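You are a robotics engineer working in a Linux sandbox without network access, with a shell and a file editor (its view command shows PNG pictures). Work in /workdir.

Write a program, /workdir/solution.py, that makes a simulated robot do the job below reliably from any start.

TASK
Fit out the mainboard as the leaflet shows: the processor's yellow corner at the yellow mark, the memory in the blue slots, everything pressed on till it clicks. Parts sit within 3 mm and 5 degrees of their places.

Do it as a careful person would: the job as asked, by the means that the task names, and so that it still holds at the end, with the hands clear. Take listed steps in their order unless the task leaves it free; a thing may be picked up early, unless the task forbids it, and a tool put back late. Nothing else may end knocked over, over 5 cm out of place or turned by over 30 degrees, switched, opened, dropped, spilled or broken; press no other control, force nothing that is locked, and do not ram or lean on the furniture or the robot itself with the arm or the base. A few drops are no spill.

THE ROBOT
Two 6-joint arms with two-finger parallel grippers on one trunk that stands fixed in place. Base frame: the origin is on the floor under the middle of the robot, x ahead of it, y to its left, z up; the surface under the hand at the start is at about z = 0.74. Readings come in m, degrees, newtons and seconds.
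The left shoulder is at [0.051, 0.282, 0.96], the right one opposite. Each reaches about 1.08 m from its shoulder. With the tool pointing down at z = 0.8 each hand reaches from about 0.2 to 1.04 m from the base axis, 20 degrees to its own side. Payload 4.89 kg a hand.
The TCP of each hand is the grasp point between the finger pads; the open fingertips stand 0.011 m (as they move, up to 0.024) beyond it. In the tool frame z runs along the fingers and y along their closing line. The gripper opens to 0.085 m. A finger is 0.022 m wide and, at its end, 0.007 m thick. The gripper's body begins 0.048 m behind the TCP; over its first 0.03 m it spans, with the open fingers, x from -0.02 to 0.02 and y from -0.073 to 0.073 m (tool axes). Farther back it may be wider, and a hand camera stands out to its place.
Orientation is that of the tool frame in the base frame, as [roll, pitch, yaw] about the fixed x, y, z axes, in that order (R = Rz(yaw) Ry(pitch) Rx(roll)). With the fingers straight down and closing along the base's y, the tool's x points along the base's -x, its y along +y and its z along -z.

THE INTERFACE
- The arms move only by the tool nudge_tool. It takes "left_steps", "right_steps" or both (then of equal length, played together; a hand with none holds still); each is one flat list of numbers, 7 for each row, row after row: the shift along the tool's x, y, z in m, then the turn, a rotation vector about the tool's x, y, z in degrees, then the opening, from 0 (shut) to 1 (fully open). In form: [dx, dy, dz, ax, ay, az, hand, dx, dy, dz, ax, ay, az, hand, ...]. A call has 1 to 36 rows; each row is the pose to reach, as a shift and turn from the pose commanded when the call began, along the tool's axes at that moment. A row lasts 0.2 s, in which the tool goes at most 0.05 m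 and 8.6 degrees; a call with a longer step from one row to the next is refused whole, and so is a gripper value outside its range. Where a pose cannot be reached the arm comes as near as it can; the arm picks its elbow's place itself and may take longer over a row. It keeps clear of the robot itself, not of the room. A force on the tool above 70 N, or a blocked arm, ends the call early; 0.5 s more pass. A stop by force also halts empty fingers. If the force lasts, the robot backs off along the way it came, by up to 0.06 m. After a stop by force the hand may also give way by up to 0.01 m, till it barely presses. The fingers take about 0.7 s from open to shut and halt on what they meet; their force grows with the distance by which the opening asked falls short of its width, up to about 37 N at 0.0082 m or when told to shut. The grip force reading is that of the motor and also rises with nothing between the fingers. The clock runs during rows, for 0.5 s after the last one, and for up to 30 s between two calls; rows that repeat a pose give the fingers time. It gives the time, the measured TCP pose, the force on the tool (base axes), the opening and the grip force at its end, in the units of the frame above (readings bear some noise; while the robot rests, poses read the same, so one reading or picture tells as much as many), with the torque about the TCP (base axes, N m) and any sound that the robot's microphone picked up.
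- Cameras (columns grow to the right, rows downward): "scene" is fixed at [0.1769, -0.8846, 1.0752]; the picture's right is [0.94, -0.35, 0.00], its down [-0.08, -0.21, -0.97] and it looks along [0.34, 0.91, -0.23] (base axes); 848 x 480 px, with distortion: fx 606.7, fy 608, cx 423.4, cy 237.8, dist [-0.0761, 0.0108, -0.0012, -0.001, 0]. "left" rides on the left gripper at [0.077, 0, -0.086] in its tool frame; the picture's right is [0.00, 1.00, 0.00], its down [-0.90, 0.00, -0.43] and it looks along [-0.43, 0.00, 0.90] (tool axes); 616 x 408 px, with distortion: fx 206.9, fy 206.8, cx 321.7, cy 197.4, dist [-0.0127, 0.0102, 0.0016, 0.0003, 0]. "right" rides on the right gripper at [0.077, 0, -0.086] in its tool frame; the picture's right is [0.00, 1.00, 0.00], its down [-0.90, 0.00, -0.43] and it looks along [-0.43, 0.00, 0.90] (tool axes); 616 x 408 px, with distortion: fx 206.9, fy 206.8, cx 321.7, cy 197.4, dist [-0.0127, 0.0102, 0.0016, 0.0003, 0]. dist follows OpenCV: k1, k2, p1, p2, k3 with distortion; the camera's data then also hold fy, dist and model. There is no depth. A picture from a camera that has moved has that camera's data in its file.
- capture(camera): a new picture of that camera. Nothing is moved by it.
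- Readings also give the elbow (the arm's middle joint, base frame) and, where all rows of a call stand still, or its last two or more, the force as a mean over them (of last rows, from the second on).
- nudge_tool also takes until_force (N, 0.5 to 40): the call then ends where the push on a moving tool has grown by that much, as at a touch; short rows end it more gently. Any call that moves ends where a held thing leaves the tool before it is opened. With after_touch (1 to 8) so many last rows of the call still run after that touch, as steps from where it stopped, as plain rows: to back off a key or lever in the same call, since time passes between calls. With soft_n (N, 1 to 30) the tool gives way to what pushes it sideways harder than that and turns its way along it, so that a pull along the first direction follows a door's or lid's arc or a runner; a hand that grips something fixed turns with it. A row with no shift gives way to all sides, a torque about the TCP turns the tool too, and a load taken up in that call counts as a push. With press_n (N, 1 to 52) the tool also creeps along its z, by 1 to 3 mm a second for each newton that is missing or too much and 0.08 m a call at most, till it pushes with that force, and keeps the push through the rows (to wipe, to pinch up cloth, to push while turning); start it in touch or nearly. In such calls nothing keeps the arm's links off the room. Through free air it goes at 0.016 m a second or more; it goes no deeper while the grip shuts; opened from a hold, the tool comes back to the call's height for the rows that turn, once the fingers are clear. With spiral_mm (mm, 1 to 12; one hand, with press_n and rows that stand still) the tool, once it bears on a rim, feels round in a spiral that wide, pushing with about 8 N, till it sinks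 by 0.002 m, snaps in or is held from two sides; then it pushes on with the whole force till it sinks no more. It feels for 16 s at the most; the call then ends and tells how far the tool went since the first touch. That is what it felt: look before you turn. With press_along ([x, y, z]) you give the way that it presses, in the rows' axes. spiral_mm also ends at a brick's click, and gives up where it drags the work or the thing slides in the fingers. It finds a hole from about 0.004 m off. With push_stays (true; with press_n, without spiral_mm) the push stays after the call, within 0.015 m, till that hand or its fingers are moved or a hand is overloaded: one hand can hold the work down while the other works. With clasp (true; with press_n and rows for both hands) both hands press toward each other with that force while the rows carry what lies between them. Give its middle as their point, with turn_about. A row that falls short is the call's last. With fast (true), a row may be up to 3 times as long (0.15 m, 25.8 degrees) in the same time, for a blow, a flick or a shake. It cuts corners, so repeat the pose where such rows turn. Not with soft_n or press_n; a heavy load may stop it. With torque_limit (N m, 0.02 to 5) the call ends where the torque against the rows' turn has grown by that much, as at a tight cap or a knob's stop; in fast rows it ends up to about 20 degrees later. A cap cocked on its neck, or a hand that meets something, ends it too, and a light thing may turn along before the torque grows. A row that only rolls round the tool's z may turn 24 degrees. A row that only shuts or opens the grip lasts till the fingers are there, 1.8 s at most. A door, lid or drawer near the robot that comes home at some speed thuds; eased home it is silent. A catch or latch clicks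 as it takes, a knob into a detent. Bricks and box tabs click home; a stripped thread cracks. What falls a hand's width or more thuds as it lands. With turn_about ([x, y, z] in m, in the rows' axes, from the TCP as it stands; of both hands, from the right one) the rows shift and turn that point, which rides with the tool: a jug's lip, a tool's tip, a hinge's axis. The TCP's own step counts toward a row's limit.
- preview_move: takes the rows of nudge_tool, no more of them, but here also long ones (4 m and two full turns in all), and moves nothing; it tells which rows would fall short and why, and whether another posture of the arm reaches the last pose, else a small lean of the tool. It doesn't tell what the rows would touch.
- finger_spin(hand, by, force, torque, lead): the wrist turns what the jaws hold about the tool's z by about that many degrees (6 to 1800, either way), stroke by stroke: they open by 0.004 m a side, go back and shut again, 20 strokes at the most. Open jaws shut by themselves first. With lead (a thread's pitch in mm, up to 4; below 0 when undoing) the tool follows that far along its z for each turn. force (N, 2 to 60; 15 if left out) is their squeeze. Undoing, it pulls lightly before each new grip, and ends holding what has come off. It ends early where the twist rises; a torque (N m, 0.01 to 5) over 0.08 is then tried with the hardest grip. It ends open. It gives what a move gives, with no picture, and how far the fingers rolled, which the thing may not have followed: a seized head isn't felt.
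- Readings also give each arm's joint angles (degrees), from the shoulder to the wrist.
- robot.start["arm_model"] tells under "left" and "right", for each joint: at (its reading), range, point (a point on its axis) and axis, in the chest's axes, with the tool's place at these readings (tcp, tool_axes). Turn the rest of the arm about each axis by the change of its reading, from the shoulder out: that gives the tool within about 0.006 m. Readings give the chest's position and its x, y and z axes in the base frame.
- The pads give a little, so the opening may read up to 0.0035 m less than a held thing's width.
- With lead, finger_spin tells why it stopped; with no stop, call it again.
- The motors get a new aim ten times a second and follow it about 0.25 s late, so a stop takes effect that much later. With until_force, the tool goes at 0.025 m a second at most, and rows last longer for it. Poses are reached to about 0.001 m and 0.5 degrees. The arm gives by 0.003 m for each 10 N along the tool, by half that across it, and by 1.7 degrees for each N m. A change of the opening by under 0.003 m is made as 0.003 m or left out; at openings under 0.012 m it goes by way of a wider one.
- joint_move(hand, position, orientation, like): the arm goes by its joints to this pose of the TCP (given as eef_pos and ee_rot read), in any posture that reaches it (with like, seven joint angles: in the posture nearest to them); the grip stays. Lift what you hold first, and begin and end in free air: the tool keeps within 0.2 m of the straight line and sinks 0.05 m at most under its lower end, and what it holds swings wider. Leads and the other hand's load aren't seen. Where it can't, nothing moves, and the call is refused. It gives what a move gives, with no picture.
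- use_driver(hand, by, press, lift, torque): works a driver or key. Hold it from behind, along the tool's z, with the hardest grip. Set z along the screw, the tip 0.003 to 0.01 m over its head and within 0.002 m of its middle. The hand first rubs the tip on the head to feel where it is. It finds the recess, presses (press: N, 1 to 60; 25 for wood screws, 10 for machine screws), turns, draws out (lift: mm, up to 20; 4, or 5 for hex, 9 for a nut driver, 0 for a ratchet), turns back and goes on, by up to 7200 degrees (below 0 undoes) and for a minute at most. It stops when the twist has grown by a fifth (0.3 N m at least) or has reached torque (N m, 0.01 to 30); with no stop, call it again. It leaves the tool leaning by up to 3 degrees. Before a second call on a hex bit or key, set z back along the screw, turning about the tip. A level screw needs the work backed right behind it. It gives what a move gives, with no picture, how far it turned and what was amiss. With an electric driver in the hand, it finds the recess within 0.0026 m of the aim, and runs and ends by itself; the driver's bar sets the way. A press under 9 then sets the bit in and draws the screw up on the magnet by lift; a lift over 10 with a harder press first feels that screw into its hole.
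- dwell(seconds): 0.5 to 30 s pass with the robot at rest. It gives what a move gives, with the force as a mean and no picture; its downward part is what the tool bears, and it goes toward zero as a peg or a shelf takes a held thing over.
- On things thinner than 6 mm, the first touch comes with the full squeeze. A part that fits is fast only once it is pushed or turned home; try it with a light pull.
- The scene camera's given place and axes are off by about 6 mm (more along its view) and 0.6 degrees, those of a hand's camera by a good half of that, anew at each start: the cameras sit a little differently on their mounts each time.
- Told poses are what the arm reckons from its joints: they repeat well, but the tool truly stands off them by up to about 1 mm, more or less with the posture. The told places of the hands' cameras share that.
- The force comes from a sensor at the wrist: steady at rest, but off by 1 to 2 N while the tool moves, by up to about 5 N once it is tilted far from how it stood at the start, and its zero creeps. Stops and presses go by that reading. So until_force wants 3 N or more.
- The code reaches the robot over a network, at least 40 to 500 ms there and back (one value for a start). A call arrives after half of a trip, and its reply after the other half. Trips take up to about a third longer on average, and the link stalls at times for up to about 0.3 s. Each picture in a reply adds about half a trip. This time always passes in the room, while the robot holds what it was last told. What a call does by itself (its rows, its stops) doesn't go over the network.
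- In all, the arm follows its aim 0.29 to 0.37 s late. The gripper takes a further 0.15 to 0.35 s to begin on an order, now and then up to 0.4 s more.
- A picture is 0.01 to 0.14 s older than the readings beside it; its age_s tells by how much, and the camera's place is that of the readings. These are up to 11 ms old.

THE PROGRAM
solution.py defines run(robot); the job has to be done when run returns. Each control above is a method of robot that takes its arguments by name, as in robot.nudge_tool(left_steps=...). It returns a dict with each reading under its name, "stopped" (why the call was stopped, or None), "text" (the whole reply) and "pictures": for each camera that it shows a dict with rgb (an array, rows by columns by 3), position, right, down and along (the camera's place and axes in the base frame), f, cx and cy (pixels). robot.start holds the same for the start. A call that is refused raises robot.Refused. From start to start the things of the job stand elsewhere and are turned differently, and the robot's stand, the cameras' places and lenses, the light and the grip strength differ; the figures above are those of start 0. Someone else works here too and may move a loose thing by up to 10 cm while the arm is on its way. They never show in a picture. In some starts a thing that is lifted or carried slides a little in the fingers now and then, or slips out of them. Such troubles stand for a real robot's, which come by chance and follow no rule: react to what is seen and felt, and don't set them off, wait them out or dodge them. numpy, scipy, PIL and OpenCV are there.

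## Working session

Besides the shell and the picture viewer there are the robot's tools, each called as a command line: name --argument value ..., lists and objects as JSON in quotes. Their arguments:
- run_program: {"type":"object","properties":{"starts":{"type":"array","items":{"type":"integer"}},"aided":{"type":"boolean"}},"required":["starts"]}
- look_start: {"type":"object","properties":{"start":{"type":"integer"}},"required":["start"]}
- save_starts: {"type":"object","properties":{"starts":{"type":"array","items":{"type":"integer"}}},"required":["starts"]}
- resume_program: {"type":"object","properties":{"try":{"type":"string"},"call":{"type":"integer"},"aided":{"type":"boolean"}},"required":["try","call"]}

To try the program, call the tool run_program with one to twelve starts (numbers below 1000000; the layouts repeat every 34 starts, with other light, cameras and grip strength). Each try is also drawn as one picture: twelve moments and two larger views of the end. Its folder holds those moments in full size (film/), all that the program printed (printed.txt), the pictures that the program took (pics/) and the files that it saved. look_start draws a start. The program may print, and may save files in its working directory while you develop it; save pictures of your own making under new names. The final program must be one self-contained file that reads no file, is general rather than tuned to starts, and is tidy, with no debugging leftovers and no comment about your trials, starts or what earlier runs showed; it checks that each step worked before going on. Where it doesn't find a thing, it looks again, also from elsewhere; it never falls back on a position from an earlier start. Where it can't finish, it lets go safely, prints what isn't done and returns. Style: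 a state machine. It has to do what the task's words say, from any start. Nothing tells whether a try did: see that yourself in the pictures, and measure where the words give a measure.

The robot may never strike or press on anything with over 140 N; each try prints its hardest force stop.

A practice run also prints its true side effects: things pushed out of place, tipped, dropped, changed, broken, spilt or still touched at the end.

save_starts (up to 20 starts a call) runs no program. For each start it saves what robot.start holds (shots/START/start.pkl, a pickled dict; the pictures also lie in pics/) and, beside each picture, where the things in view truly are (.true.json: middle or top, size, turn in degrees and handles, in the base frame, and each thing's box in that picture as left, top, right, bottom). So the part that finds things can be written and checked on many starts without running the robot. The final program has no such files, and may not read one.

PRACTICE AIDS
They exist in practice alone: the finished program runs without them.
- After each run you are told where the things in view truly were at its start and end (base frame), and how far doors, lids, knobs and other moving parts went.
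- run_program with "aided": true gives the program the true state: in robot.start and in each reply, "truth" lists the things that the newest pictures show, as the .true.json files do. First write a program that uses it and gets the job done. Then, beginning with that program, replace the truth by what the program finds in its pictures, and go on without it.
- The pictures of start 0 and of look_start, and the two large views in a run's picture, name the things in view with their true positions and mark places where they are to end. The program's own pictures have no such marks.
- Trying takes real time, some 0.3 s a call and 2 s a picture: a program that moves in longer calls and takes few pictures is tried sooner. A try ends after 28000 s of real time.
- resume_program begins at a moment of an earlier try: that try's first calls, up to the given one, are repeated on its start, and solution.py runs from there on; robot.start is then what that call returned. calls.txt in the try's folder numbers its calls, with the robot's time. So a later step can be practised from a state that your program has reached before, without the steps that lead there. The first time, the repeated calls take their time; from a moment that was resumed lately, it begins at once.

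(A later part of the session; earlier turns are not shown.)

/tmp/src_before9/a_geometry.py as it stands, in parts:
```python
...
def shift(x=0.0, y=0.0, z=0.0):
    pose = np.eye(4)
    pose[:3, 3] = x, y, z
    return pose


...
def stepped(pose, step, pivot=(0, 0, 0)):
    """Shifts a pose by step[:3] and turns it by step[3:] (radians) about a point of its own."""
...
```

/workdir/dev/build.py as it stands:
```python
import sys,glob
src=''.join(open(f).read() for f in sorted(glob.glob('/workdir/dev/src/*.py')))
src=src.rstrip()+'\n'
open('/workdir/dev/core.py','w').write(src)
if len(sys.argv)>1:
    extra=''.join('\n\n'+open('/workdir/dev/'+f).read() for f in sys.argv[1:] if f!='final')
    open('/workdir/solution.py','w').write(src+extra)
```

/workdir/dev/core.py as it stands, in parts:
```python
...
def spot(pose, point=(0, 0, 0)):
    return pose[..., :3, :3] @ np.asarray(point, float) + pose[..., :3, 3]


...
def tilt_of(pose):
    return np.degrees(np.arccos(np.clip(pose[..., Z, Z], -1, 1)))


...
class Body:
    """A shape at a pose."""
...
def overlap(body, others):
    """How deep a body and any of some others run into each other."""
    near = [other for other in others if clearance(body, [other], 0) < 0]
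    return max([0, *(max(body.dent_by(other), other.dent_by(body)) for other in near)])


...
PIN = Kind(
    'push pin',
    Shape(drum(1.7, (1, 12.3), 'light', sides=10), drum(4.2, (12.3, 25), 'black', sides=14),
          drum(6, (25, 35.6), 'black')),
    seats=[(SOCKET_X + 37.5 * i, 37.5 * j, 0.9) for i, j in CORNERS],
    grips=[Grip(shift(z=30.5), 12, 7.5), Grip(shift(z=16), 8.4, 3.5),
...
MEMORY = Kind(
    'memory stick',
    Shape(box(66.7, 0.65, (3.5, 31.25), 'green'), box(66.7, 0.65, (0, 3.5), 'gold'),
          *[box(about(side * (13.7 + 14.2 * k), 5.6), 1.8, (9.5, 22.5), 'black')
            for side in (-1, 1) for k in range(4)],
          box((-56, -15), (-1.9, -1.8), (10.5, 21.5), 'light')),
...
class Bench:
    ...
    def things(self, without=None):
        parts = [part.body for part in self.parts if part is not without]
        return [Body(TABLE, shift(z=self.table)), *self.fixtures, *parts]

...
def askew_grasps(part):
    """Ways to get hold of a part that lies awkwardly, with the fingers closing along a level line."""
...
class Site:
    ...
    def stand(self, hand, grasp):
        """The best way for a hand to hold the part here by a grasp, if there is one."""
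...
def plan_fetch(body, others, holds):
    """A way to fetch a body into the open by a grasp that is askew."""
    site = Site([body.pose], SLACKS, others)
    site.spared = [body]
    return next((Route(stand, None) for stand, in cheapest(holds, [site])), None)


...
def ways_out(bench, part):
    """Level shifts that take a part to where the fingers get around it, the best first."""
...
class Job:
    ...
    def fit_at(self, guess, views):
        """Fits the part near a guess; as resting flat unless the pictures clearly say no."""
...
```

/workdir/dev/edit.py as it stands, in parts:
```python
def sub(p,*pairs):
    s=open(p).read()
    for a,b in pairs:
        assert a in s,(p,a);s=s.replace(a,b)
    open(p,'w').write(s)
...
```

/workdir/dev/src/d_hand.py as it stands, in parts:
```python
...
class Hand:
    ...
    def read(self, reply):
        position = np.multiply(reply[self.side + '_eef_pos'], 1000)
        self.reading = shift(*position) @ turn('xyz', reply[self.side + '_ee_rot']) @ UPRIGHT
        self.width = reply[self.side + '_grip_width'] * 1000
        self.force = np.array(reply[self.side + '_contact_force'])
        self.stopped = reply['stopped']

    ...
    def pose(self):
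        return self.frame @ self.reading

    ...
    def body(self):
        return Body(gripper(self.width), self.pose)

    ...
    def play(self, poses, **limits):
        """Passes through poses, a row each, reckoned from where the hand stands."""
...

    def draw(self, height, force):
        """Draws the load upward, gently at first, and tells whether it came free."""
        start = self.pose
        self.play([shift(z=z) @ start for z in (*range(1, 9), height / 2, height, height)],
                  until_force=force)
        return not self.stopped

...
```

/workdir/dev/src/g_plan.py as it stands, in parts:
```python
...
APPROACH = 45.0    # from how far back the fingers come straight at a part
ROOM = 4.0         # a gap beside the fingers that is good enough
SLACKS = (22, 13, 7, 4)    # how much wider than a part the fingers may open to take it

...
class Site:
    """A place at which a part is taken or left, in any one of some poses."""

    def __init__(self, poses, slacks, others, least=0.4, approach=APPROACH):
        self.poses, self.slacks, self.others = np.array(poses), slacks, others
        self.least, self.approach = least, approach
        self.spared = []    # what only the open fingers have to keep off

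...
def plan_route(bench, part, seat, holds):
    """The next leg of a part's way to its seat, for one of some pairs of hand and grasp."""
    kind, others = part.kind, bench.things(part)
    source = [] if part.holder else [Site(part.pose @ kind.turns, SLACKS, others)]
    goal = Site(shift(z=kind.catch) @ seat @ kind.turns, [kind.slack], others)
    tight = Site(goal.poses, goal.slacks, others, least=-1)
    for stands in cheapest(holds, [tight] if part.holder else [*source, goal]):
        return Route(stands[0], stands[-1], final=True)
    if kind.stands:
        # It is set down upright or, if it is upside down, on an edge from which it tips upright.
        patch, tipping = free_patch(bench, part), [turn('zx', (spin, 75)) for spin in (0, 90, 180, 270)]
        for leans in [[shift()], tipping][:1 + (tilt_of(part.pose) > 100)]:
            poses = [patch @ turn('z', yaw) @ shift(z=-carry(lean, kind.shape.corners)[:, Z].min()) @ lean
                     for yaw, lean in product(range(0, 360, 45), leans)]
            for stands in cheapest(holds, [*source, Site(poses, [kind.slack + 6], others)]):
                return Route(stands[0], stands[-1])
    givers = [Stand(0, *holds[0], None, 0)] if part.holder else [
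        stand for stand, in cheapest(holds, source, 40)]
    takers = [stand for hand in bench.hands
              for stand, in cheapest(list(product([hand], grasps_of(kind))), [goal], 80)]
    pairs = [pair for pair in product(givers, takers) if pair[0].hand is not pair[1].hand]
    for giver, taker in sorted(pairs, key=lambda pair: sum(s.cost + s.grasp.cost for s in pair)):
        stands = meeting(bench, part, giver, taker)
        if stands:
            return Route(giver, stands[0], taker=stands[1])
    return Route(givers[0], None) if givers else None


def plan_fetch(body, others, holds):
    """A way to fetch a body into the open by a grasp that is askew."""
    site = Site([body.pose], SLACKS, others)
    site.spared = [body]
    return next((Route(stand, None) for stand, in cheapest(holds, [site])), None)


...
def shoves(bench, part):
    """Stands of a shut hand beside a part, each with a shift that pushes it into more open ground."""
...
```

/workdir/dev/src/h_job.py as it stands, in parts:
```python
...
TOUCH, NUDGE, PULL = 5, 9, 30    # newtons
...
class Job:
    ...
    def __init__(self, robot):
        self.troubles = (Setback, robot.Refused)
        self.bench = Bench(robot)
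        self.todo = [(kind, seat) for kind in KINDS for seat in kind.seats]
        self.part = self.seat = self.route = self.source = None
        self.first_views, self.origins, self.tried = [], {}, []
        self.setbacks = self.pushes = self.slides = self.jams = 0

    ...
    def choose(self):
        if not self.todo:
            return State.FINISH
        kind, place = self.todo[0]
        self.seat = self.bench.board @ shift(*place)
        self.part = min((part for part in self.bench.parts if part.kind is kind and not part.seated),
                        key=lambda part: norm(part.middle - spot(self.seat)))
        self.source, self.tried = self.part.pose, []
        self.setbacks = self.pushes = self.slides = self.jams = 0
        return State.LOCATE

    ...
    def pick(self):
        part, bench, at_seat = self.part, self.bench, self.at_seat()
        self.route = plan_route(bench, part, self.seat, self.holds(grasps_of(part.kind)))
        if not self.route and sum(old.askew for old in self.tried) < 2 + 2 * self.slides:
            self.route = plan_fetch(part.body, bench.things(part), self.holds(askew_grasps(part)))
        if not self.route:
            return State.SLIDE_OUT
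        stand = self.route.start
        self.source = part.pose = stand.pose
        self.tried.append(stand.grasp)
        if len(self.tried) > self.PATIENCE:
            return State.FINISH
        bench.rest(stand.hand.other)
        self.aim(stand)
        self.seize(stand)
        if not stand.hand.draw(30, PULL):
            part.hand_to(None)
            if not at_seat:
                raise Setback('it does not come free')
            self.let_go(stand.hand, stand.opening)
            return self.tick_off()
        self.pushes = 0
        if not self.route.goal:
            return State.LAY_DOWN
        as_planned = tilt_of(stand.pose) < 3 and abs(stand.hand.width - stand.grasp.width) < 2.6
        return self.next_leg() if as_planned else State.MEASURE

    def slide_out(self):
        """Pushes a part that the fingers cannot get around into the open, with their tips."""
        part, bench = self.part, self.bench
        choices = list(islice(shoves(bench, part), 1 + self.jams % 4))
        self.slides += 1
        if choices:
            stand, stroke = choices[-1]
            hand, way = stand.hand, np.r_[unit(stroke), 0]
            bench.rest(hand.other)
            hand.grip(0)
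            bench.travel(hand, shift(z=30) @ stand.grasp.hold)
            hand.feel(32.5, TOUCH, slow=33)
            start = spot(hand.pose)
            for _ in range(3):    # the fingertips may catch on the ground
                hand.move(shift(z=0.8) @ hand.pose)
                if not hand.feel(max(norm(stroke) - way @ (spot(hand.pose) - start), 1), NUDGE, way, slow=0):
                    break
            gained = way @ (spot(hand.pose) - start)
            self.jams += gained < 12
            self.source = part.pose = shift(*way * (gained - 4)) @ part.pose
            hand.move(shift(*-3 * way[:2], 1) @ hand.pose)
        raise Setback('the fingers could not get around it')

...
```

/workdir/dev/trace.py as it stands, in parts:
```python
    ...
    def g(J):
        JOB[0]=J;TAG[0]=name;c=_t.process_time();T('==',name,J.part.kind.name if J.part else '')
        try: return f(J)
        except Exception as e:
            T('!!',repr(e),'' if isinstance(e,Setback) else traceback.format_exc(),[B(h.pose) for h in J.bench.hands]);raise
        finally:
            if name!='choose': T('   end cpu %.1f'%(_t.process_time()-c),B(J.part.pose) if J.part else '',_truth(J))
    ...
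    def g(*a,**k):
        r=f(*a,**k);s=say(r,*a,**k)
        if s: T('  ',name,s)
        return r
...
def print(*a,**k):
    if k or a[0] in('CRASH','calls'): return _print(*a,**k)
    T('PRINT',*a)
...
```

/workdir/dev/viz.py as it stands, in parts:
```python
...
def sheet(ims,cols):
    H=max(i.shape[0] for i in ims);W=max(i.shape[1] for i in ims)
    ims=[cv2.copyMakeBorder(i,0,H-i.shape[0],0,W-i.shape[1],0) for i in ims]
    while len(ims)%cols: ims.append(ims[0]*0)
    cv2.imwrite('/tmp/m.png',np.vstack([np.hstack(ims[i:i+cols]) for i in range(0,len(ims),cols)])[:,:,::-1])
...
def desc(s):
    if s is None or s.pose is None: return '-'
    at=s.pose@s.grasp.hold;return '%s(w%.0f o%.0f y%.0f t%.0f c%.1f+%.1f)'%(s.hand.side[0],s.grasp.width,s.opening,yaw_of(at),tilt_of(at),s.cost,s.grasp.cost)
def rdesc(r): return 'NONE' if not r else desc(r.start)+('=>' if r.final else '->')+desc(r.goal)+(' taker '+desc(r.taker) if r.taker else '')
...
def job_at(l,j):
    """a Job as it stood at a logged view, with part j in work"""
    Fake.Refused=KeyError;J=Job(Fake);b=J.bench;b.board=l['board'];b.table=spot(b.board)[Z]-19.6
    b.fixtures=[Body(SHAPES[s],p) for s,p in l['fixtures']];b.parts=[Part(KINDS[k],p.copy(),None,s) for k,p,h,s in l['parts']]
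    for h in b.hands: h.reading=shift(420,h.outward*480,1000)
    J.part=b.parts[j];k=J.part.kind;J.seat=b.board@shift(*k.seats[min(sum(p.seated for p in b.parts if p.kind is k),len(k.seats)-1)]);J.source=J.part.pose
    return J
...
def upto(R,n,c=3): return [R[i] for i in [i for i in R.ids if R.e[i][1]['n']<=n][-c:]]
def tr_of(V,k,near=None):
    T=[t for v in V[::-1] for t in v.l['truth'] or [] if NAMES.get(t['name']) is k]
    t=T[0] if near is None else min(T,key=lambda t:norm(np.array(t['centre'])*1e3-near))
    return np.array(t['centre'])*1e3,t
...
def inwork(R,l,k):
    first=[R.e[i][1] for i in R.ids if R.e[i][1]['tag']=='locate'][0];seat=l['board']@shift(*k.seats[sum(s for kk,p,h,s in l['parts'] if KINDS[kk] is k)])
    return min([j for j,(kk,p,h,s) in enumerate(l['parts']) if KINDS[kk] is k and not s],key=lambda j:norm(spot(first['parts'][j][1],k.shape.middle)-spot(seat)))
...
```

View /tmp/m.png

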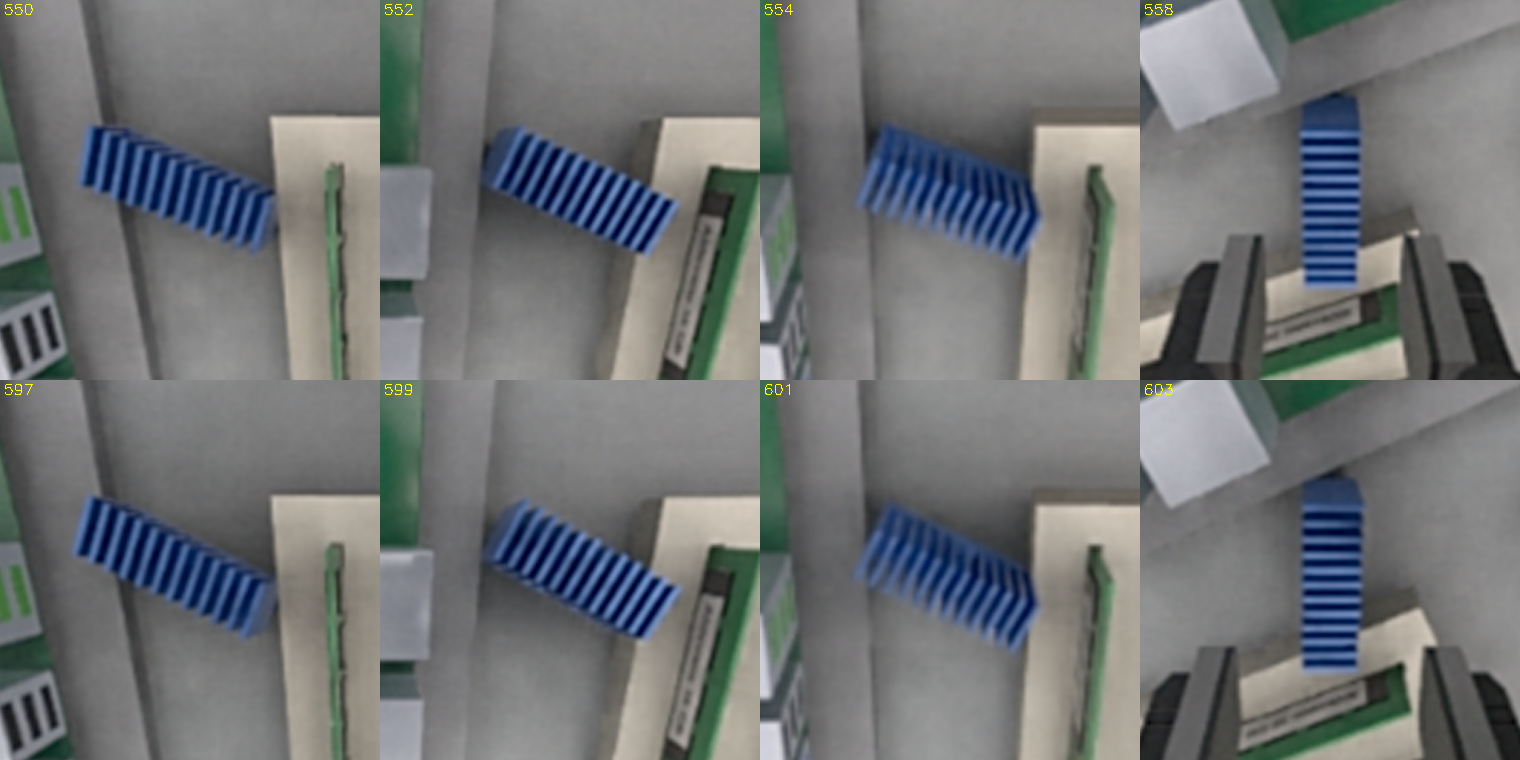

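```bash
cd /workdir/dev; python3 - <<'EOF'
from edit import *
sub('src/d_hand.py',('''    def draw(self, height, force):
        """Draws the load upward, gently at first, and tells whether it came free."""
        start = self.pose
        self.play([shift(z=z) @ start for z in (*range(1, 9), height / 2, height, height)],
                  until_force=force)
''','''    def draw(self, height, force, twist=0):
        """Draws the load upward, gently at first, and tells whether it came free."""
        self.play([stepped(self.pose, np.array([0, 0, z, 0, 0, np.radians(twist) * min(z / 6, 1)]))
                   for z in (*range(1, 9), height / 2, height, height)], until_force=force)
'''))
sub('src/h_job.py',
("""        if not stand.hand.draw(30, PULL):
""","""        # A loose part that did not come along the last time may be wedged; a twist frees it.
        twist = 15 * (-1) ** self.tugs if self.tugs and part.kind.stands and not at_seat else 0
        self.tugs += 1
        if not stand.hand.draw(30, PULL, twist):
"""),
("""        self.pushes = 0
        if not self.route.goal:""","""        self.pushes = self.tugs = 0
        if not self.route.goal:"""))
s=open('src/h_job.py').read().replace("self.setbacks = self.pushes = self.slides = self.jams = 0","self.setbacks = self.pushes = self.tugs = self.slides = self.jams = 0");open('src/h_job.py','w').write(s)
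EOF
grep -n "def stepped" -A14 src/a_geometry.py; cat late.py; cat harness.py; ./rg 021_start132 791 1000 "search|weighed|grip|== " | cut -c1-170 | head -90
```

```text
48:def stepped(pose, step, pivot=(0, 0, 0)):
49-    """Shifts a pose by step[:3] and turns it by step[3:] (radians) about a point of its own."""
50-    step = np.asarray(step, float)
51-    spin = Rotation.from_rotvec(step[..., 3:].reshape(-1, 3)).as_matrix()
52-    moved = np.broadcast_to(pose, step.shape[:-1] + (4, 4)).copy()
53-    moved[..., :3, :3] = spin.reshape(step.shape[:-1] + (3, 3)) @ pose[..., :3, :3]
54-    moved[..., :3, 3] += step[..., :3] + spot(pose, pivot) - spot(moved, pivot)
55-    return moved
56-
57-
58-def step_between(start, end, pivot=(0, 0, 0)):
59-    spin = Rotation.from_matrix(end[:3, :3] @ start[:3, :3].T).as_rotvec()
60-    return np.r_[spot(end, pivot) - spot(start, pivot), spin]
61-
62-
# dev only: only the later parts
_sv=Job.survey
def _late(J):
    s=_sv(J);J.todo=[t for t in J.todo if t[0] is COIN]+[t for t in J.todo if t[0] is MEMORY][1:]+[t for t in J.todo if t[0] in (MODULE,NETWORK_CARD,VIDEO_CARD)]
    SAB['done']|={id(p) for p in J.bench.parts if p.kind is COIN};return s
Job.survey=_late;SHARE=0.6;Job.PATIENCE=5
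import pickle,time as _t
np.set_printoptions(precision=1,suppress=True,linewidth=200)
LOG=[];TRUTH={};TAG=['']
class Spy:
    def __init__(s,r): s.r=r;s.start=r.start;s.Refused=r.Refused;s.n=0;s.last=r.start
    def __getattr__(s,k):
        f=getattr(s.r,k)
        def g(**a):
            s.n+=1;r=f(**a);s.last={**s.last,**r};return r
        return g
_look=Hand.look
def _l(H):
    v=_look(H);v.i=H.robot.n
    LOG.append(dict(n=H.robot.n,tag=TAG[0],side=H.side,pose=v.pose,hands=[(h.pose,h.width) for h in (H,H.other)],gains=TABLE_GREY/np.median(H.table_colours,0),truth=H.robot.last.get('truth'),board=BENCH[0].board,
        fixtures=[(SHAPES.index(b.shape),b.pose) for b in BENCH[0].fixtures],parts=[(KINDS.index(p.kind),p.pose,bool(p.holder),p.seated) for p in BENCH[0].parts]))
    pickle.dump(LOG,open('log.pkl','wb'));return v
Hand.look=_l
SHAPES=[BOARD,LEAFLET]+[r.shape for r in RACKS]
BENCH=[None];_bi=Bench.__init__
def _b(s,r): _bi(s,r);BENCH[0]=s
Bench.__init__=_b
791 end [42.0 -72.0 2.5 y0.0 t0.0] T [-0.1 0.1 -1.3] yaw 0.0 tilt 0.0
797 fit_at [59.0 237.2 -15.9 y-0.1 t0.1] q0.37 moved 1.2 0.1
797 end [59.0 237.2 -15.9 y-0.1 t0.1] T [ 0.1 -0.1 -0.9] yaw 0.0 tilt 0.0
797 plan_route l(w3.4 o25 y-0 t0 c0.0+0.0)=>l(w3.4 o6 y-0 t0 c0.9+0.0)
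799 refine [58.9 237.2 -15.9 y-0.1 t0.1] q0.35 moved 0.1 0.0
800 feel l 45 5N -> False [59.6 237.0 31.1 y-0.2 t0.1] w25.3 c 1
802 draw True [59.3 236.9 61.2 y-0.2 t0.1] w3.5
802 plan_route l(w3.5 o6 y-0 t0 c0.9+0.0)=>l(w3.5 o6 y-0 t0 c0.9+0.0)
802 end [58.6 237.1 14.2 y-0.2 t0.1] T [ 0.4 0.1 -2. ] yaw 0.0 tilt 0.0
804 SABOTAGE [45.8 -20.7 141.0 y-0.2 t0.3]
805 !! Setback('it slipped out of the fingers') ['[45.8 -20.7 140.9 y-0.2 t0.3]', '[-291.6 -442.0 241.0 y0.2 t0.1]']
805 end [45.1 -20.7 93.9 y-0.2 t0.2] T [ -3.4 -51.2 -92.7] yaw 0.0 tilt 0.0
807 end [45.1 -20.7 54.5 y-0.2 t0.2] T [ -3.4 -51.2 -53.2] yaw 0.0 tilt 0.0
815 fit_at [46.4 -26.6 54.4 y-1.6 t0.0] q0.02 moved 6.1 1.4
815 end [45.1 -20.7 54.5 y-0.2 t0.2] T [ -3.4 -51.2 -53.2] yaw 0.0 tilt 0.0
854 fit_at [49.8 86.7 10.9 y5.9 t90.0] q0.53 moved 0.4 3.4
854 end [49.8 86.7 10.9 y5.9 t90.0] T [-0.6 -0.1 -0. ] yaw 90.0 tilt 90.0
854 plan_route NONE
854 plan_fetch NONE
854 end [49.8 86.7 10.9 y5.9 t90.0] T [-0.6 -0.1 -0. ] yaw 90.0 tilt 90.0
854 !! Setback('the fingers could not get around it') ['[46.4 70.8 95.4 y-0.1 t0.4]', '[-292.4 -440.4 239.2 y0.0 t0.2]']
854 end [49.8 86.7 10.9 y5.9 t90.0] T [-0.6 -0.1 -0. ] yaw 90.0 tilt 90.0
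856 end [49.8 86.7 13.9 y5.9 t90.0] T [-0.6 -0.1 -2.9] yaw 90.0 tilt 90.0
862 fit_at [49.3 86.8 11.9 y8.5 t92.5] q0.62 moved 2.7 3.4
862 end [49.3 86.8 11.9 y8.5 t92.5] T [-0.2 -0.2 -0.3] yaw 90.0 tilt 90.0
862 plan_route NONE
862 plan_fetch NONE
862 end [49.3 86.8 11.9 y8.5 t92.5] T [-0.2 -0.2 -0.3] yaw 90.0 tilt 90.0
866 feel l 32 5N -> False [-12.2 65.3 35.5 y5.3 t20.2] w0.0 c 1
868 feel l 44 9N -> True [2.8 66.2 36.0 y5.2 t20.3] w0.0 c 1
870 feel l 30 9N -> True [28.5 69.2 37.5 y5.3 t20.3] w0.0 c 1
872 feel l 4 9N -> False [32.1 69.3 38.6 y5.3 t20.2] w0.0 c 1
873 !! Setback('the fingers could not get around it') ['[28.7 68.9 39.5 y5.3 t20.2]', '[-292.4 -440.4 239.2 y0.0 t0.2]']
873 end [89.6 90.4 11.9 y8.5 t92.5] T [-40.5 -2.7 -0.3] yaw 90.0 tilt 90.0
875 end [89.6 90.4 11.9 y8.5 t92.5] T [-40.5 -2.7 -0.3] yaw 90.0 tilt 90.0
883 fit_at [77.6 89.5 11.4 y5.5 t90.0] q0.26 moved 12.1 3.8
883 end [89.6 90.4 11.9 y8.5 t92.5] T [-40.5 -2.7 -0.3] yaw 90.0 tilt 90.0
921 fit_at [49.9 87.0 11.1 y6.1 t90.0] q0.52 moved 0.3 3.2
921 end [49.9 87.0 11.1 y6.1 t90.0] T [-0.7 0.7 -0.1] yaw 90.0 tilt 90.0
921 plan_route NONE
921 plan_fetch NONE
921 end [49.9 87.0 11.1 y6.1 t90.0] T [-0.7 0.7 -0.1] yaw 90.0 tilt 90.0
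921 !! Setback('the fingers could not get around it') ['[46.1 71.6 96.3 y0.3 t0.3]', '[-291.6 -441.6 239.5 y0.5 t0.3]']
921 end [49.9 87.0 11.1 y6.1 t90.0] T [-0.7 0.7 -0.1] yaw 90.0 tilt 90.0
923 end [49.9 87.0 13.7 y6.1 t90.0] T [-0.7 0.7 -2.8] yaw 90.0 tilt 90.0
929 fit_at [49.4 86.7 11.8 y8.4 t91.6] q0.63 moved 2.4 2.7
929 end [49.4 86.7 11.8 y8.4 t91.6] T [-0.2 0.9 -0.4] yaw 90.0 tilt 90.0
929 plan_route NONE
929 plan_fetch NONE
929 end [49.4 86.7 11.8 y8.4 t91.6] T [-0.2 0.9 -0.4] yaw 90.0 tilt 90.0
933 feel l 32 5N -> False [-12.6 65.3 35.2 y5.2 t20.0] w0.0 c 1
935 feel l 44 9N -> True [23.2 68.9 37.3 y5.2 t19.8] w0.0 c 1
937 feel l 8 9N -> False [31.3 69.4 37.9 y5.2 t19.8] w0.0 c 1
938 !! Setback('the fingers could not get around it') ['[28.3 69.0 38.8 y5.2 t19.8]', '[-291.7 -441.8 239.5 y0.5 t0.3]']
938 end [89.3 90.3 11.8 y8.4 t91.6] T [-40.2 -2.5 -0.4] yaw 90.0 tilt 90.0
940 end [89.3 90.3 11.8 y8.4 t91.6] T [-40.2 -2.5 -0.4] yaw 90.0 tilt 90.0
948 fit_at [77.4 89.5 11.7 y5.5 t90.0] q0.24 moved 11.9 3.3
948 end [89.3 90.3 11.8 y8.4 t91.6] T [-40.2 -2.5 -0.4] yaw 90.0 tilt 90.0
986 fit_at [49.8 86.9 11.3 y6.1 t90.0] q0.52 moved 0.3 3.7
986 end [49.8 86.9 11.3 y6.1 t90.0] T [-0.7 0.7 -0.4] yaw 90.0 tilt 90.0
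986 plan_route NONE
986 plan_fetch NONE
986 end [49.8 86.9 11.3 y6.1 t90.0] T [-0.7 0.7 -0.4] yaw 90.0 tilt 90.0
986 !! Setback('the fingers could not get around it') ['[46.1 71.7 96.3 y0.1 t0.3]', '[-292.2 -440.4 240.4 y0.1 t0.2]']
986 end [49.8 86.9 11.3 y6.1 t90.0] T [-0.7 0.7 -0.4] yaw 90.0 tilt 90.0
986 SKIP
992 fit_at [59.2 273.4 -16.0 y-0.1 t0.1] q0.38 moved 1.2 0.1
992 end [59.2 273.4 -16.0 y-0.1 t0.1] T [-0.2 -0.3 -0.8] yaw 0.0 tilt 0.0
992 plan_route l(w3.4 o25 y-0 t0 c0.0+0.0)=>l(w3.4 o6 y-0 t0 c0.0+0.0)
994 refine [59.2 272.7 -16.0 y-0.1 t0.1] q0.38 moved 0.7 0.0
998 feel l 45 5N -> False [58.9 272.3 32.0 y-0.4 t0.3] w25.5 c 1
1000 draw True [58.7 272.3 62.0 y-0.4 t0.3] w3.5
1000 plan_route l(w3.5 o6 y-0 t0 c0.0+0.0)=>l(w3.5 o6 y-0 t0 c0.0+0.0)
1000 end [59.0 272.8 14.1 y-0.3 t0.0] T [ 0. 0.3 -1.9] yaw -1.0 tilt 1.0
```

```bash
cd /workdir/dev; grep -n "^def overlap" -A12 src/*.py | cut -d- -f3- | cut -c1-130; grep -n "^def ground" -A16 src/*.py | cut -d- -f3-| cut -c1-130; python3 build.py; ./py <<'EOF'
R=Run('021_start132')
for n,m in ((854,862),(862,883)):
    V=upto(R,n);l=V[-1].l;j=inwork(R,l,MEMORY);J=job_at(l,j);b=J.bench
    J.part.pose=J.fit_at(upto(R,862)[-1].l['parts'][j][1],V).pose;print(Bd(J,J.part.pose))
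    t=time.time();W=ways_out(b,J.part);print(W.round(),time.time()-t)
    oth=b.things(J.part)
    for o in W[:6]:
        holds=[(b.hands[0],g) for g in askew_grasps(J.part) if tilt_of(J.part.pose@g.hold)<1]
        r=plan_fetch(Body(MEMORY.shape,shift(*o)@J.part.pose),oth,holds)
        print(o.round(),desc(r.start) if r else None,np.array([overlap(Body(MEMORY.shape,shift(*s*o)@J.part.pose),oth) for s in np.linspace(0,1,6)]))
sheet([draw(v,[J.part.body],J.part.middle,110,500) for v in V],3)
EOF
```

```text
src/a_geometry.py:333:def overlap(body, others):
    """How deep a body and any of some others run into each other."""
    near = [other for other in others if clearance(body, [other], 0) < 0]
    return max([0, *(max(body.dent_by(other), other.dent_by(body)) for other in near)])


def sight(eye, points, blockers):
    """How far an eye sees toward each of some points, if a body is in the way."""
    reach = np.full(len(points), np.inf)
    if len(points):
        low, high = np.minimum(points.min(0), eye), np.maximum(points.max(0), eye)
        rays = unit(points - eye)
        for body in blockers:
src/a_geometry.py:291:def ground(points, bodies):
    """The heights at which plumb lines from some points first meet any of some bodies."""
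    drops = np.full(len(points), np.inf)
    for body in bodies:
        over = np.all((points > body.bounds[0])[:, :2] & (points < body.bounds[1])[:, :2], 1)
        if over.any():
            starts = carry(body.back, points[over])
            drops[over] = np.minimum(drops[over], body.shape.cast(starts, starts - body.back[:3, Z])[0])
    return points[:, Z] - drops


def fall_height(shape, pose, bodies):
    """How far a shape is above what lies under it."""
    points = carry(pose, np.vstack([shape.edges[0], shape.middle]))
    points[-1, Z] = points[:, Z].min()
    return np.min(points[:, Z] - ground(points + [0, 0, 4], bodies))

[50.8 71.1 10.8 y8.5 t91.9]
[[ 40.   3.]
 [ 16.  11.]
 [ 18.  -8.]
 [-70.  -6.]
 [ 31. -45.]
 [  8.  18.]
 [-23. -50.]
 [-57. -40.]
 [ -3.  40.]
 [-23.  33.]
 [-63.  30.]
 [  6. -70.]] 3.529304265975952
[40.  3.] l(w31 o53 y5 t0 c0.0+0.2) [1.66 1.66 1.66 1.66 1.66 1.66]
[16. 11.] l(w31 o53 y5 t0 c0.1+2.0) [1.66 1.66 1.66 1.57 1.57 1.66]
[18. -8.] l(w31 o53 y5 t0 c0.4+2.0) [1.66 1.57 1.49 2.39 2.72 1.71]
[-70.  -6.] l(w31 o53 y5 t0 c1.1+1.5) [1.66 1.57 1.97 4.03 4.21 3.99]
[ 31. -45.] l(w31 o53 y5 t0 c0.1+0.2) [1.66 5.95 5.8  6.71 6.45 6.96]
[ 8. 18.] l(w31 o53 y-15 t0 c0.0+7.1) [1.66 1.66 1.57 1.66 2.57 3.79]
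[50.7 71.3 11.2 y8.5 t92.5]
[[ 40.   3.]
 [ 16.  11.]
 [ 18.  -8.]
 [-70.  -6.]
 [ 31. -45.]
 [-23. -50.]
 [-57. -40.]
 [  8.  18.]
 [ -3.  40.]
 [-23.  33.]
 [-63.  30.]
 [  6. -70.]] 3.5189731121063232
[40.  3.] l(w31 o53 y5 t0 c0.0+0.3) [1.34 1.34 1.34 1.52 1.78 1.61]
[16. 11.] l(w31 o53 y5 t0 c0.1+2.1) [1.34 1.34 1.34 1.23 1.34 1.34]
[18. -8.] l(w31 o53 y5 t0 c0.5+2.1) [1.34 1.23 1.12 2.24 2.68 1.42]
[-70.  -6.] l(w31 o53 y5 t0 c1.0+1.5) [1.34 1.23 1.94 3.94 4.11 3.71]
[ 31. -45.] l(w31 o53 y5 t0 c0.1+0.3) [1.34 5.79 5.72 6.63 6.54 6.97]
[-23. -50.] l(w31 o53 y5 t0 c0.6+0.3) [1.34 5.8  6.49 6.97 4.07 2.55]
```

View /tmp/m.png

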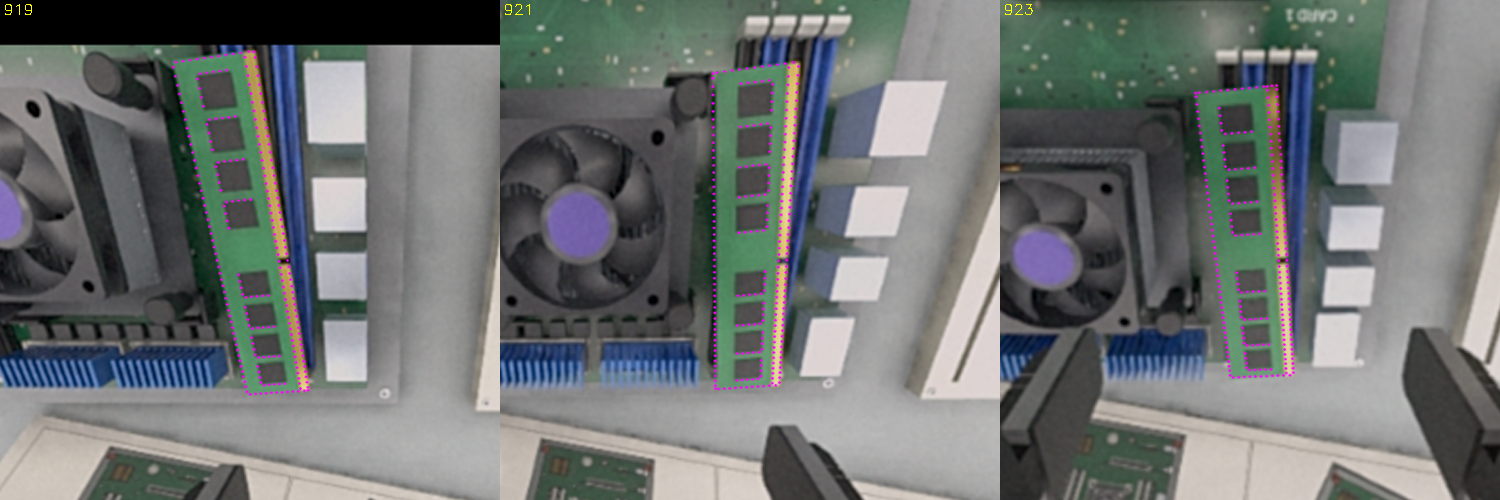

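```bash
cd /workdir/dev; ./rg 021_start130 555 696 "search \[|grip|== " | cut -c1-170 | head -70; ./py <<'EOF'
R=Run('021_start130');ims=[]
for n in (555,630,690):
    V=upto(R,n);l=V[-1].l;c,t=tr_of(V,PIN,spot(l['board'],(20,-55,10)));print(spot(inv(l['board']),c),t['yaw'],t['tilt'])
    ims+=[draw(v,[],c,45,330) for v in V]
sheet(ims,3)
EOF
```

```text
555 fit_at [29.4 -50.1 16.1 y-93.9 t81.8] q0.38 moved 0.5 8.6
555 weighed 0.30
582 fit_at [29.5 -50.8 18.9 y-136.5 t91.5] q0.47 moved 0.8 4.1
582 weighed 0.38
582 end [29.5 -50.8 18.9 y-136.5 t91.5] T [-0.1 0.7 -1.2] yaw -32.0 tilt 90.0
582 plan_route r(w35.5 o58 y58 t1 c0.3+3.0)->-
584 refine [29.5 -50.7 18.9 y-76.5 t91.5] q0.38 moved 0.1 0.0
586 feel r 45 5N -> False [13.6 -40.8 37.7 y58.3 t1.6] w57.2 c 3
587 !! Setback('the fingers closed to 25.1 mm instead of 35.5 mm') ['[-193.8 470.3 240.5 y0.3 t0.1]', '[10.7 -40.0 38.7 y58.7 t1.2]']
587 end [29.5 -50.7 18.9 y-76.5 t91.5] T [ 0.9 -3.4 -2.2] yaw -54.0 tilt 71.0
589 end [29.5 -50.8 18.9 y-76.5 t91.5] T [ 10.9 -7.3 -13.2] yaw 0.0 tilt 90.0
595 fit_at [31.0 -44.4 15.5 y-53.3 t81.5] q0.06 moved 1.5 20.9
595 end [29.5 -50.8 18.9 y-76.5 t91.5] T [ 10.9 -7.3 -13.2] yaw 0.0 tilt 90.0
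635 fit_at [42.8 -49.5 4.7 y-115.9 t81.8] q0.48 moved 1.1 13.7
635 weighed 0.41
635 end [42.8 -49.5 4.7 y-115.9 t81.8] T [ 0.1 0.9 -2.1] yaw 0.0 tilt 90.0
635 plan_route NONE
635 plan_fetch NONE
635 end [42.8 -49.5 4.7 y-115.9 t81.8] T [ 0.1 0.9 -2.1] yaw 0.0 tilt 90.0
639 feel r 32 5N -> False [-5.0 -56.1 33.0 y89.9 t20.1] w0.0 c 3
641 feel r 24 9N -> False [19.1 -57.2 34.5 y89.9 t20.1] w0.0 c 3
642 !! Setback('the fingers could not get around it') ['[-194.1 469.9 240.1 y0.2 t0.2]', '[16.1 -55.9 35.5 y89.9 t20.1]']
642 end [62.9 -49.6 4.7 y-115.9 t81.8] T [-20. 1. -2.1] yaw 0.0 tilt 90.0
644 end [62.9 -49.6 4.7 y-115.9 t81.8] T [-20. 1. -2.1] yaw 0.0 tilt 90.0
650 fit_at [70.2 -55.7 4.4 y-113.6 t81.7] q0.08 moved 10.0 2.3
650 end [62.9 -49.6 4.7 y-115.9 t81.8] T [-20. 1. -2.1] yaw 0.0 tilt 90.0
688 fit_at [42.8 -49.4 4.7 y89.7 t81.5] q0.47 moved 0.3 9.8
688 weighed 0.39
688 end [42.8 -49.4 4.7 y89.7 t81.5] T [ 0.1 0.7 -2.1] yaw 0.0 tilt 90.0
688 plan_route NONE
688 plan_fetch NONE
688 end [42.8 -49.4 4.7 y89.7 t81.5] T [ 0.1 0.7 -2.1] yaw 0.0 tilt 90.0
692 feel r 32 5N -> False [-5.0 -56.2 33.2 y89.6 t20.2] w0.0 c 3
694 feel r 24 9N -> False [18.5 -56.5 34.1 y89.6 t20.2] w0.0 c 3
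695 !! Setback('the fingers could not get around it') ['[-193.6 470.3 240.2 y0.2 t0.2]', '[15.7 -56.6 35.6 y89.6 t20.2]']
695 end [62.3 -49.4 4.7 y89.7 t81.5] T [-19.4 0.9 -2.1] yaw 0.0 tilt 90.0
695 SKIP
[ 13.83 -40.54  17.23] -122.0 90
[ 24.84 -48.52   5.23] -90.0 90
[ 24.84 -48.52   5.23] -90.0 90
```

View /tmp/m.png

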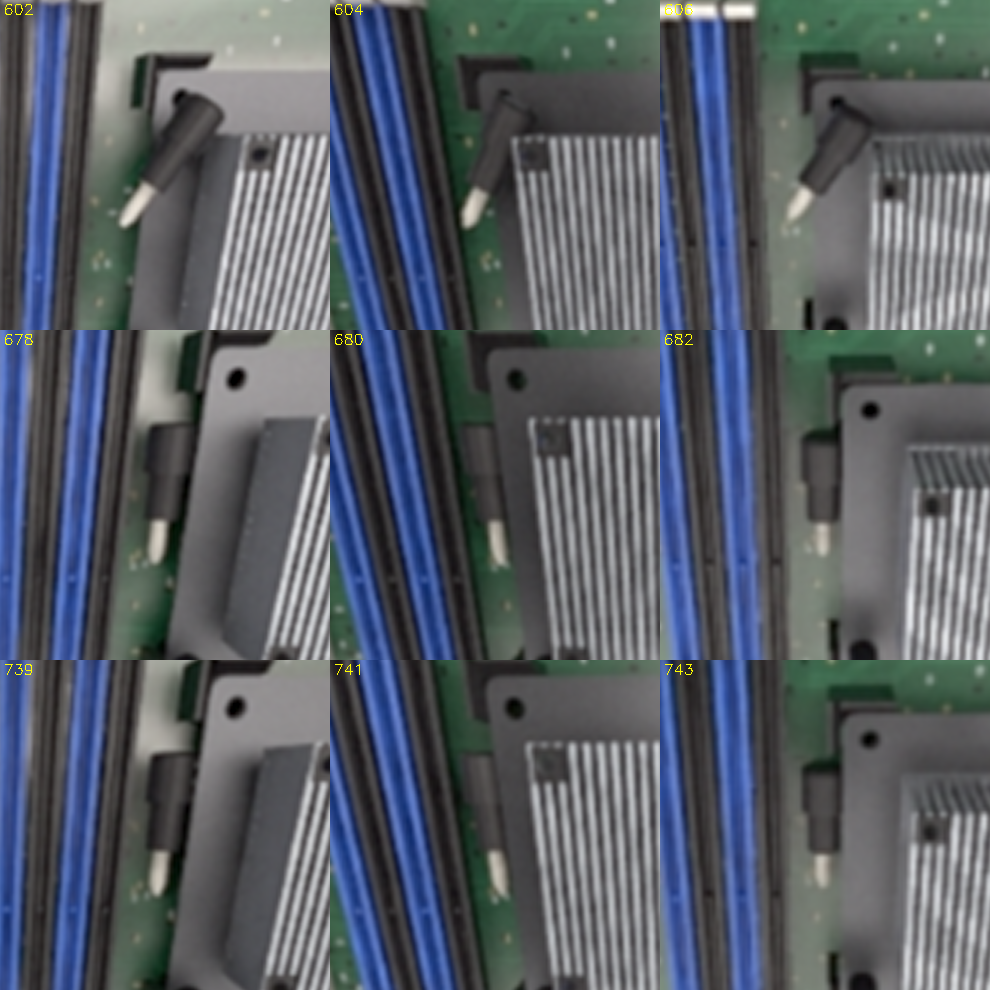

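```bash
cd /workdir/dev; python3 - <<'EOF'
from edit import *
s=open('src/h_job.py').read()
s=s.replace("self.setbacks = self.pushes = self.tugs = self.slides = self.jams = 0","self.setbacks = self.pushes = self.tugs = 0")
open('src/h_job.py','w').write(s)
sub('src/h_job.py',
("self.first_views, self.origins, self.tried = [], {}, []","self.first_views, self.origins, self.tried, self.shoved = [], {}, [], []"),
("self.source, self.tried = self.part.pose, []","self.source, self.tried, self.shoved = self.part.pose, [], []"),
("""< 2 + 2 * self.slides:
            self.route = plan_fetch(part.body, bench.things(part), self.holds(askew_grasps(part)))
""","""< 2 + 2 * len(self.shoved):
            self.route = plan_fetch(part.body, bench.things(part), self.holds(askew_grasps(part)),
                                    GRAZING if self.jams() else LEAST_GAP)
"""),
("""        choices = list(islice(shoves(bench, part), 1 + self.jams % 4))
        self.slides += 1
""","""        choices = list(islice(shoves(bench, part), 1 + self.jams() % 4))
        self.shoved.append(part.middle)
"""),
("""            self.jams += gained < 12
""",""),
("""    def slide_out(self):""",'''    def jams(self):
        """How often the part was to be pushed away from where it still lies."""
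        return sum(norm(self.part.middle - place) < 10 for place in self.shoved)

    def slide_out(self):'''))
sub('src/g_plan.py',
("""ROOM = 4.0         # a gap beside the fingers that is good enough
""","""ROOM, LEAST_GAP, GRAZING = 4.0, 0.4, -1.0    # gaps beside the fingers: ample, just enough, at a pinch
"""),
("others, least=0.4, approach","others, least=LEAST_GAP, approach"),
("others, least=-1)","others, GRAZING)"),
("def plan_fetch(body, others, holds):","def plan_fetch(body, others, holds, least=LEAST_GAP):"),
("site = Site([body.pose], SLACKS, others)","site = Site([body.pose], SLACKS, others, least)"))
EOF
python3 build.py; ./py <<'EOF'
R=Run('021_start132')
for n,m in ((854,862),(862,883)):
    V=upto(R,n);l=V[-1].l;j=inwork(R,l,MEMORY);J=job_at(l,j);b=J.bench
    J.part.pose=J.fit_at(upto(R,862)[-1].l['parts'][j][1],V).pose;print(Bd(J,J.part.pose))
    r=plan_fetch(J.part.body,b.things(J.part),J.holds(askew_grasps(J.part)),GRAZING);print(rdesc(r), r and spot(inv(b.board)@r.start.pose@r.start.grasp.hold))
EOF
cat mk; (timeout 560 ./mk plain 0 33 2>&1 | tail -40)
```

```text
[50.8 71.1 10.8 y8.5 t91.9]
l(w31 o38 y5 t0 c3.1+3.2)->- [86.62 74.34 34.36]
[50.7 71.3 11.2 y8.5 t92.5]
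l(w31 o38 y5 t0 c3.1+3.3)->- [86.53 74.49 34.53]
#!/bin/bash
# mk mode first last
cd /workdir/dev; python3 build.py; export OMP_NUM_THREADS=1 OPENBLAS_NUM_THREADS=1; m=$(( ($2+$3)/2 ))
timeout 560 python3 mock.py $1 $2 $m > /tmp/a.txt 2>&1 & timeout 560 python3 mock.py $1 $m $3 > /tmp/b.txt 2>&1; wait
cat /tmp/a.txt /tmp/b.txt | sed -E 's/[a-z ]+, PICK: the fingers cannot get at it;//g; s/ +/ /g; s/heat sink//g' | cut -c1-${4:-230} | head -${5:-25}
Traceback (most recent call last):
 File "/workdir/dev/mock.py", line 98, in <module>
 Job.survey=survey;W.clear();t=time.time();Job(Robot).run();n=W.pop('calls')
 ~~~~~~~~~~~~~~^^
 File "/workdir/dev/core.py", line 1791, in run
 state = getattr(self, state.name.lower())()
 File "/workdir/dev/mock.py", line 64, in locate
 if J.tried or J.slides:
 ^^^^^^^^
AttributeError: 'Job' object has no attribute 'slides'
Traceback (most recent call last):
 File "/workdir/dev/mock.py", line 98, in <module>
 Job.survey=survey;W.clear();t=time.time();Job(Robot).run();n=W.pop('calls')
 ~~~~~~~~~~~~~~^^
 File "/workdir/dev/core.py", line 1791, in run
 state = getattr(self, state.name.lower())()
 File "/workdir/dev/mock.py", line 64, in locate
 if J.tried or J.slides:
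 ^^^^^^^^
AttributeError: 'Job' object has no attribute 'slides'
```

```bash
cd /workdir/dev; sed -i 's/J\.slides/J.shoved/g' mock.py; cat mock.py | sed -n 45,100p | cut -c1-220; (timeout 560 ./mk plain 0 34 200 36 2>&1 | tail -40)
```

```text
    return _fin(J)
Job.finish=fin
_ch=Job.choose
def choose(J):
    r=_ch(J)
    if r is State.LOCATE and mode=='drop':
        p=J.part;sh=p.kind.shape;b=J.bench;O=b.things(p)
        for _ in range(300):
            a=[shift(),turn('x',90),turn('x',-90),turn('y',90),turn('y',-90)][rng.integers(5)];e=np.ptp(carry(a,sh.corners),axis=0)
            if e[2]>1.8*e[:2].min(): continue
            u=rng.random();c=p.middle*u+spot(J.seat)*(1-u)+rng.normal(size=3)*25
            P=bedded(sh,shift(*c[:2],950)@turn('z',rng.uniform(0,360) if sh.radius<50 else rng.normal()*25)@a@shift(*-sh.middle),O);P=shift(z=-fall_height(sh,P,O))@P
            m=spot(P,sh.middle);low=carry(P,sh.corners)[:,2].min()
            if (ground(m+lattice(4,4),O)>low-1).mean()>.6: p.pose=J.source=P;break
    return r
Job.choose=choose
_lo=Job.locate
def locate(J):
    p=J.part
    if J.tried or J.shoved:
        O=J.bench.things(p);P=shift(z=40)@bedded(p.kind.shape,p.pose,O);p.pose=shift(z=-fall_height(p.kind.shape,P,O))@P
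    return _lo(J)
Job.locate=locate
_way=Bench.way
def way(b,h,t):
    try: return _way(b,h,t)
    except Setback:
        f=lambda p:'%s y%.0f t%.0f free%d'%(spot(inv(b.board)@p).round(),yaw_of(p),tilt_of(p),b.is_free(h,p,p,0));W[h.side+f(h.pose)+'>'+f(t)+str([int(b.is_free(h,shift(z=z)@t,t,0)) for z in (20,60,100)])]+=1;raise
Bench.way=way
for s in range(int(sys.argv[2]),int(sys.argv[3])):
    rng=np.random.default_rng(s);T=tab.truth(s%34);g=lambda n:[t for t in T if t['name']==n];r=g('red video card')
    o=1e3*(np.array(r[0]['centre'][:2])-[0.424,0.323] if r else np.array(g('blue network card')[0]['centre'][:2])-[0.366,0.335])
    board=shift(513+o[0],60.5+o[1],759.6);core.search=lambda *a,**k:[Fit(board,1)]
    def survey(J):
        b=J.bench;J.overview()
        for r,p in zip(RACKS,[(-150,-234),(20,-336),(60,256),(-115,255)]):
            pose=b.board@shift(*p,-19.6);b.fixtures.append(Body(r.shape,pose));b.parts+=[Part(k,pose@shift(*q)) for k,q in r.stock]
        loose=[t for t in T if t['name'] in('processor heat sink','cooler fan','narrow heat sink')]
        LB=[Body(NAMES[t['name']].shape,shift(*np.multiply(t['centre'][:2],1e3),b.table)@turn('z',t['yaw']+90)) for t in loose]
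        for _ in range(3000):
            L=Body(LEAFLET,b.board@shift(rng.uniform(168,230),rng.uniform(-100,135),-19.6)@turn('z',rng.normal()*5))
            if clearance(L,LB+b.fixtures,9)>8: break
        b.fixtures.append(L)
        for k in (PROCESSOR_SINK,FAN,NARROW_SINK,NARROW_SINK,SQUARE_SINK):
            t=next((t for t in loose if t['name']==k.name),None)
            if t: loose.remove(t);P0=shift(*np.multiply(t['centre'][:2],1e3),b.table)@turn('z',t['yaw']+90)
            for _ in range(3000):
                P=P0 if t else b.board@shift(rng.uniform(-190,100),rng.uniform(-360,330),-19.6)@turn('z',rng.uniform(0,360))
                if t and mode!='moved': break
                if t: P=shift(*rng.uniform(-75,75,2))@P@turn('z',rng.uniform(-40,40))
                if clearance(Body(k.shape,P),b.things()[1:],9)>8 and (inv(b.board)@P)[0,3]>-230: break
            b.parts.append(Part(k,P))
        return State.CHOOSE
    Job.survey=survey;W.clear();t=time.time();Job(Robot).run();n=W.pop('calls')
    if W: print(s,o.round(),n,'%.0fs'%(time.time()-t),'; '.join(W),flush=True)
```

```bash
cd /workdir/dev; sed -i 's/Job.PATIENCE=5/Job.PATIENCE=8/' trace.py; python3 build.py harness.py trace.py
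```

```text
(no output)
```

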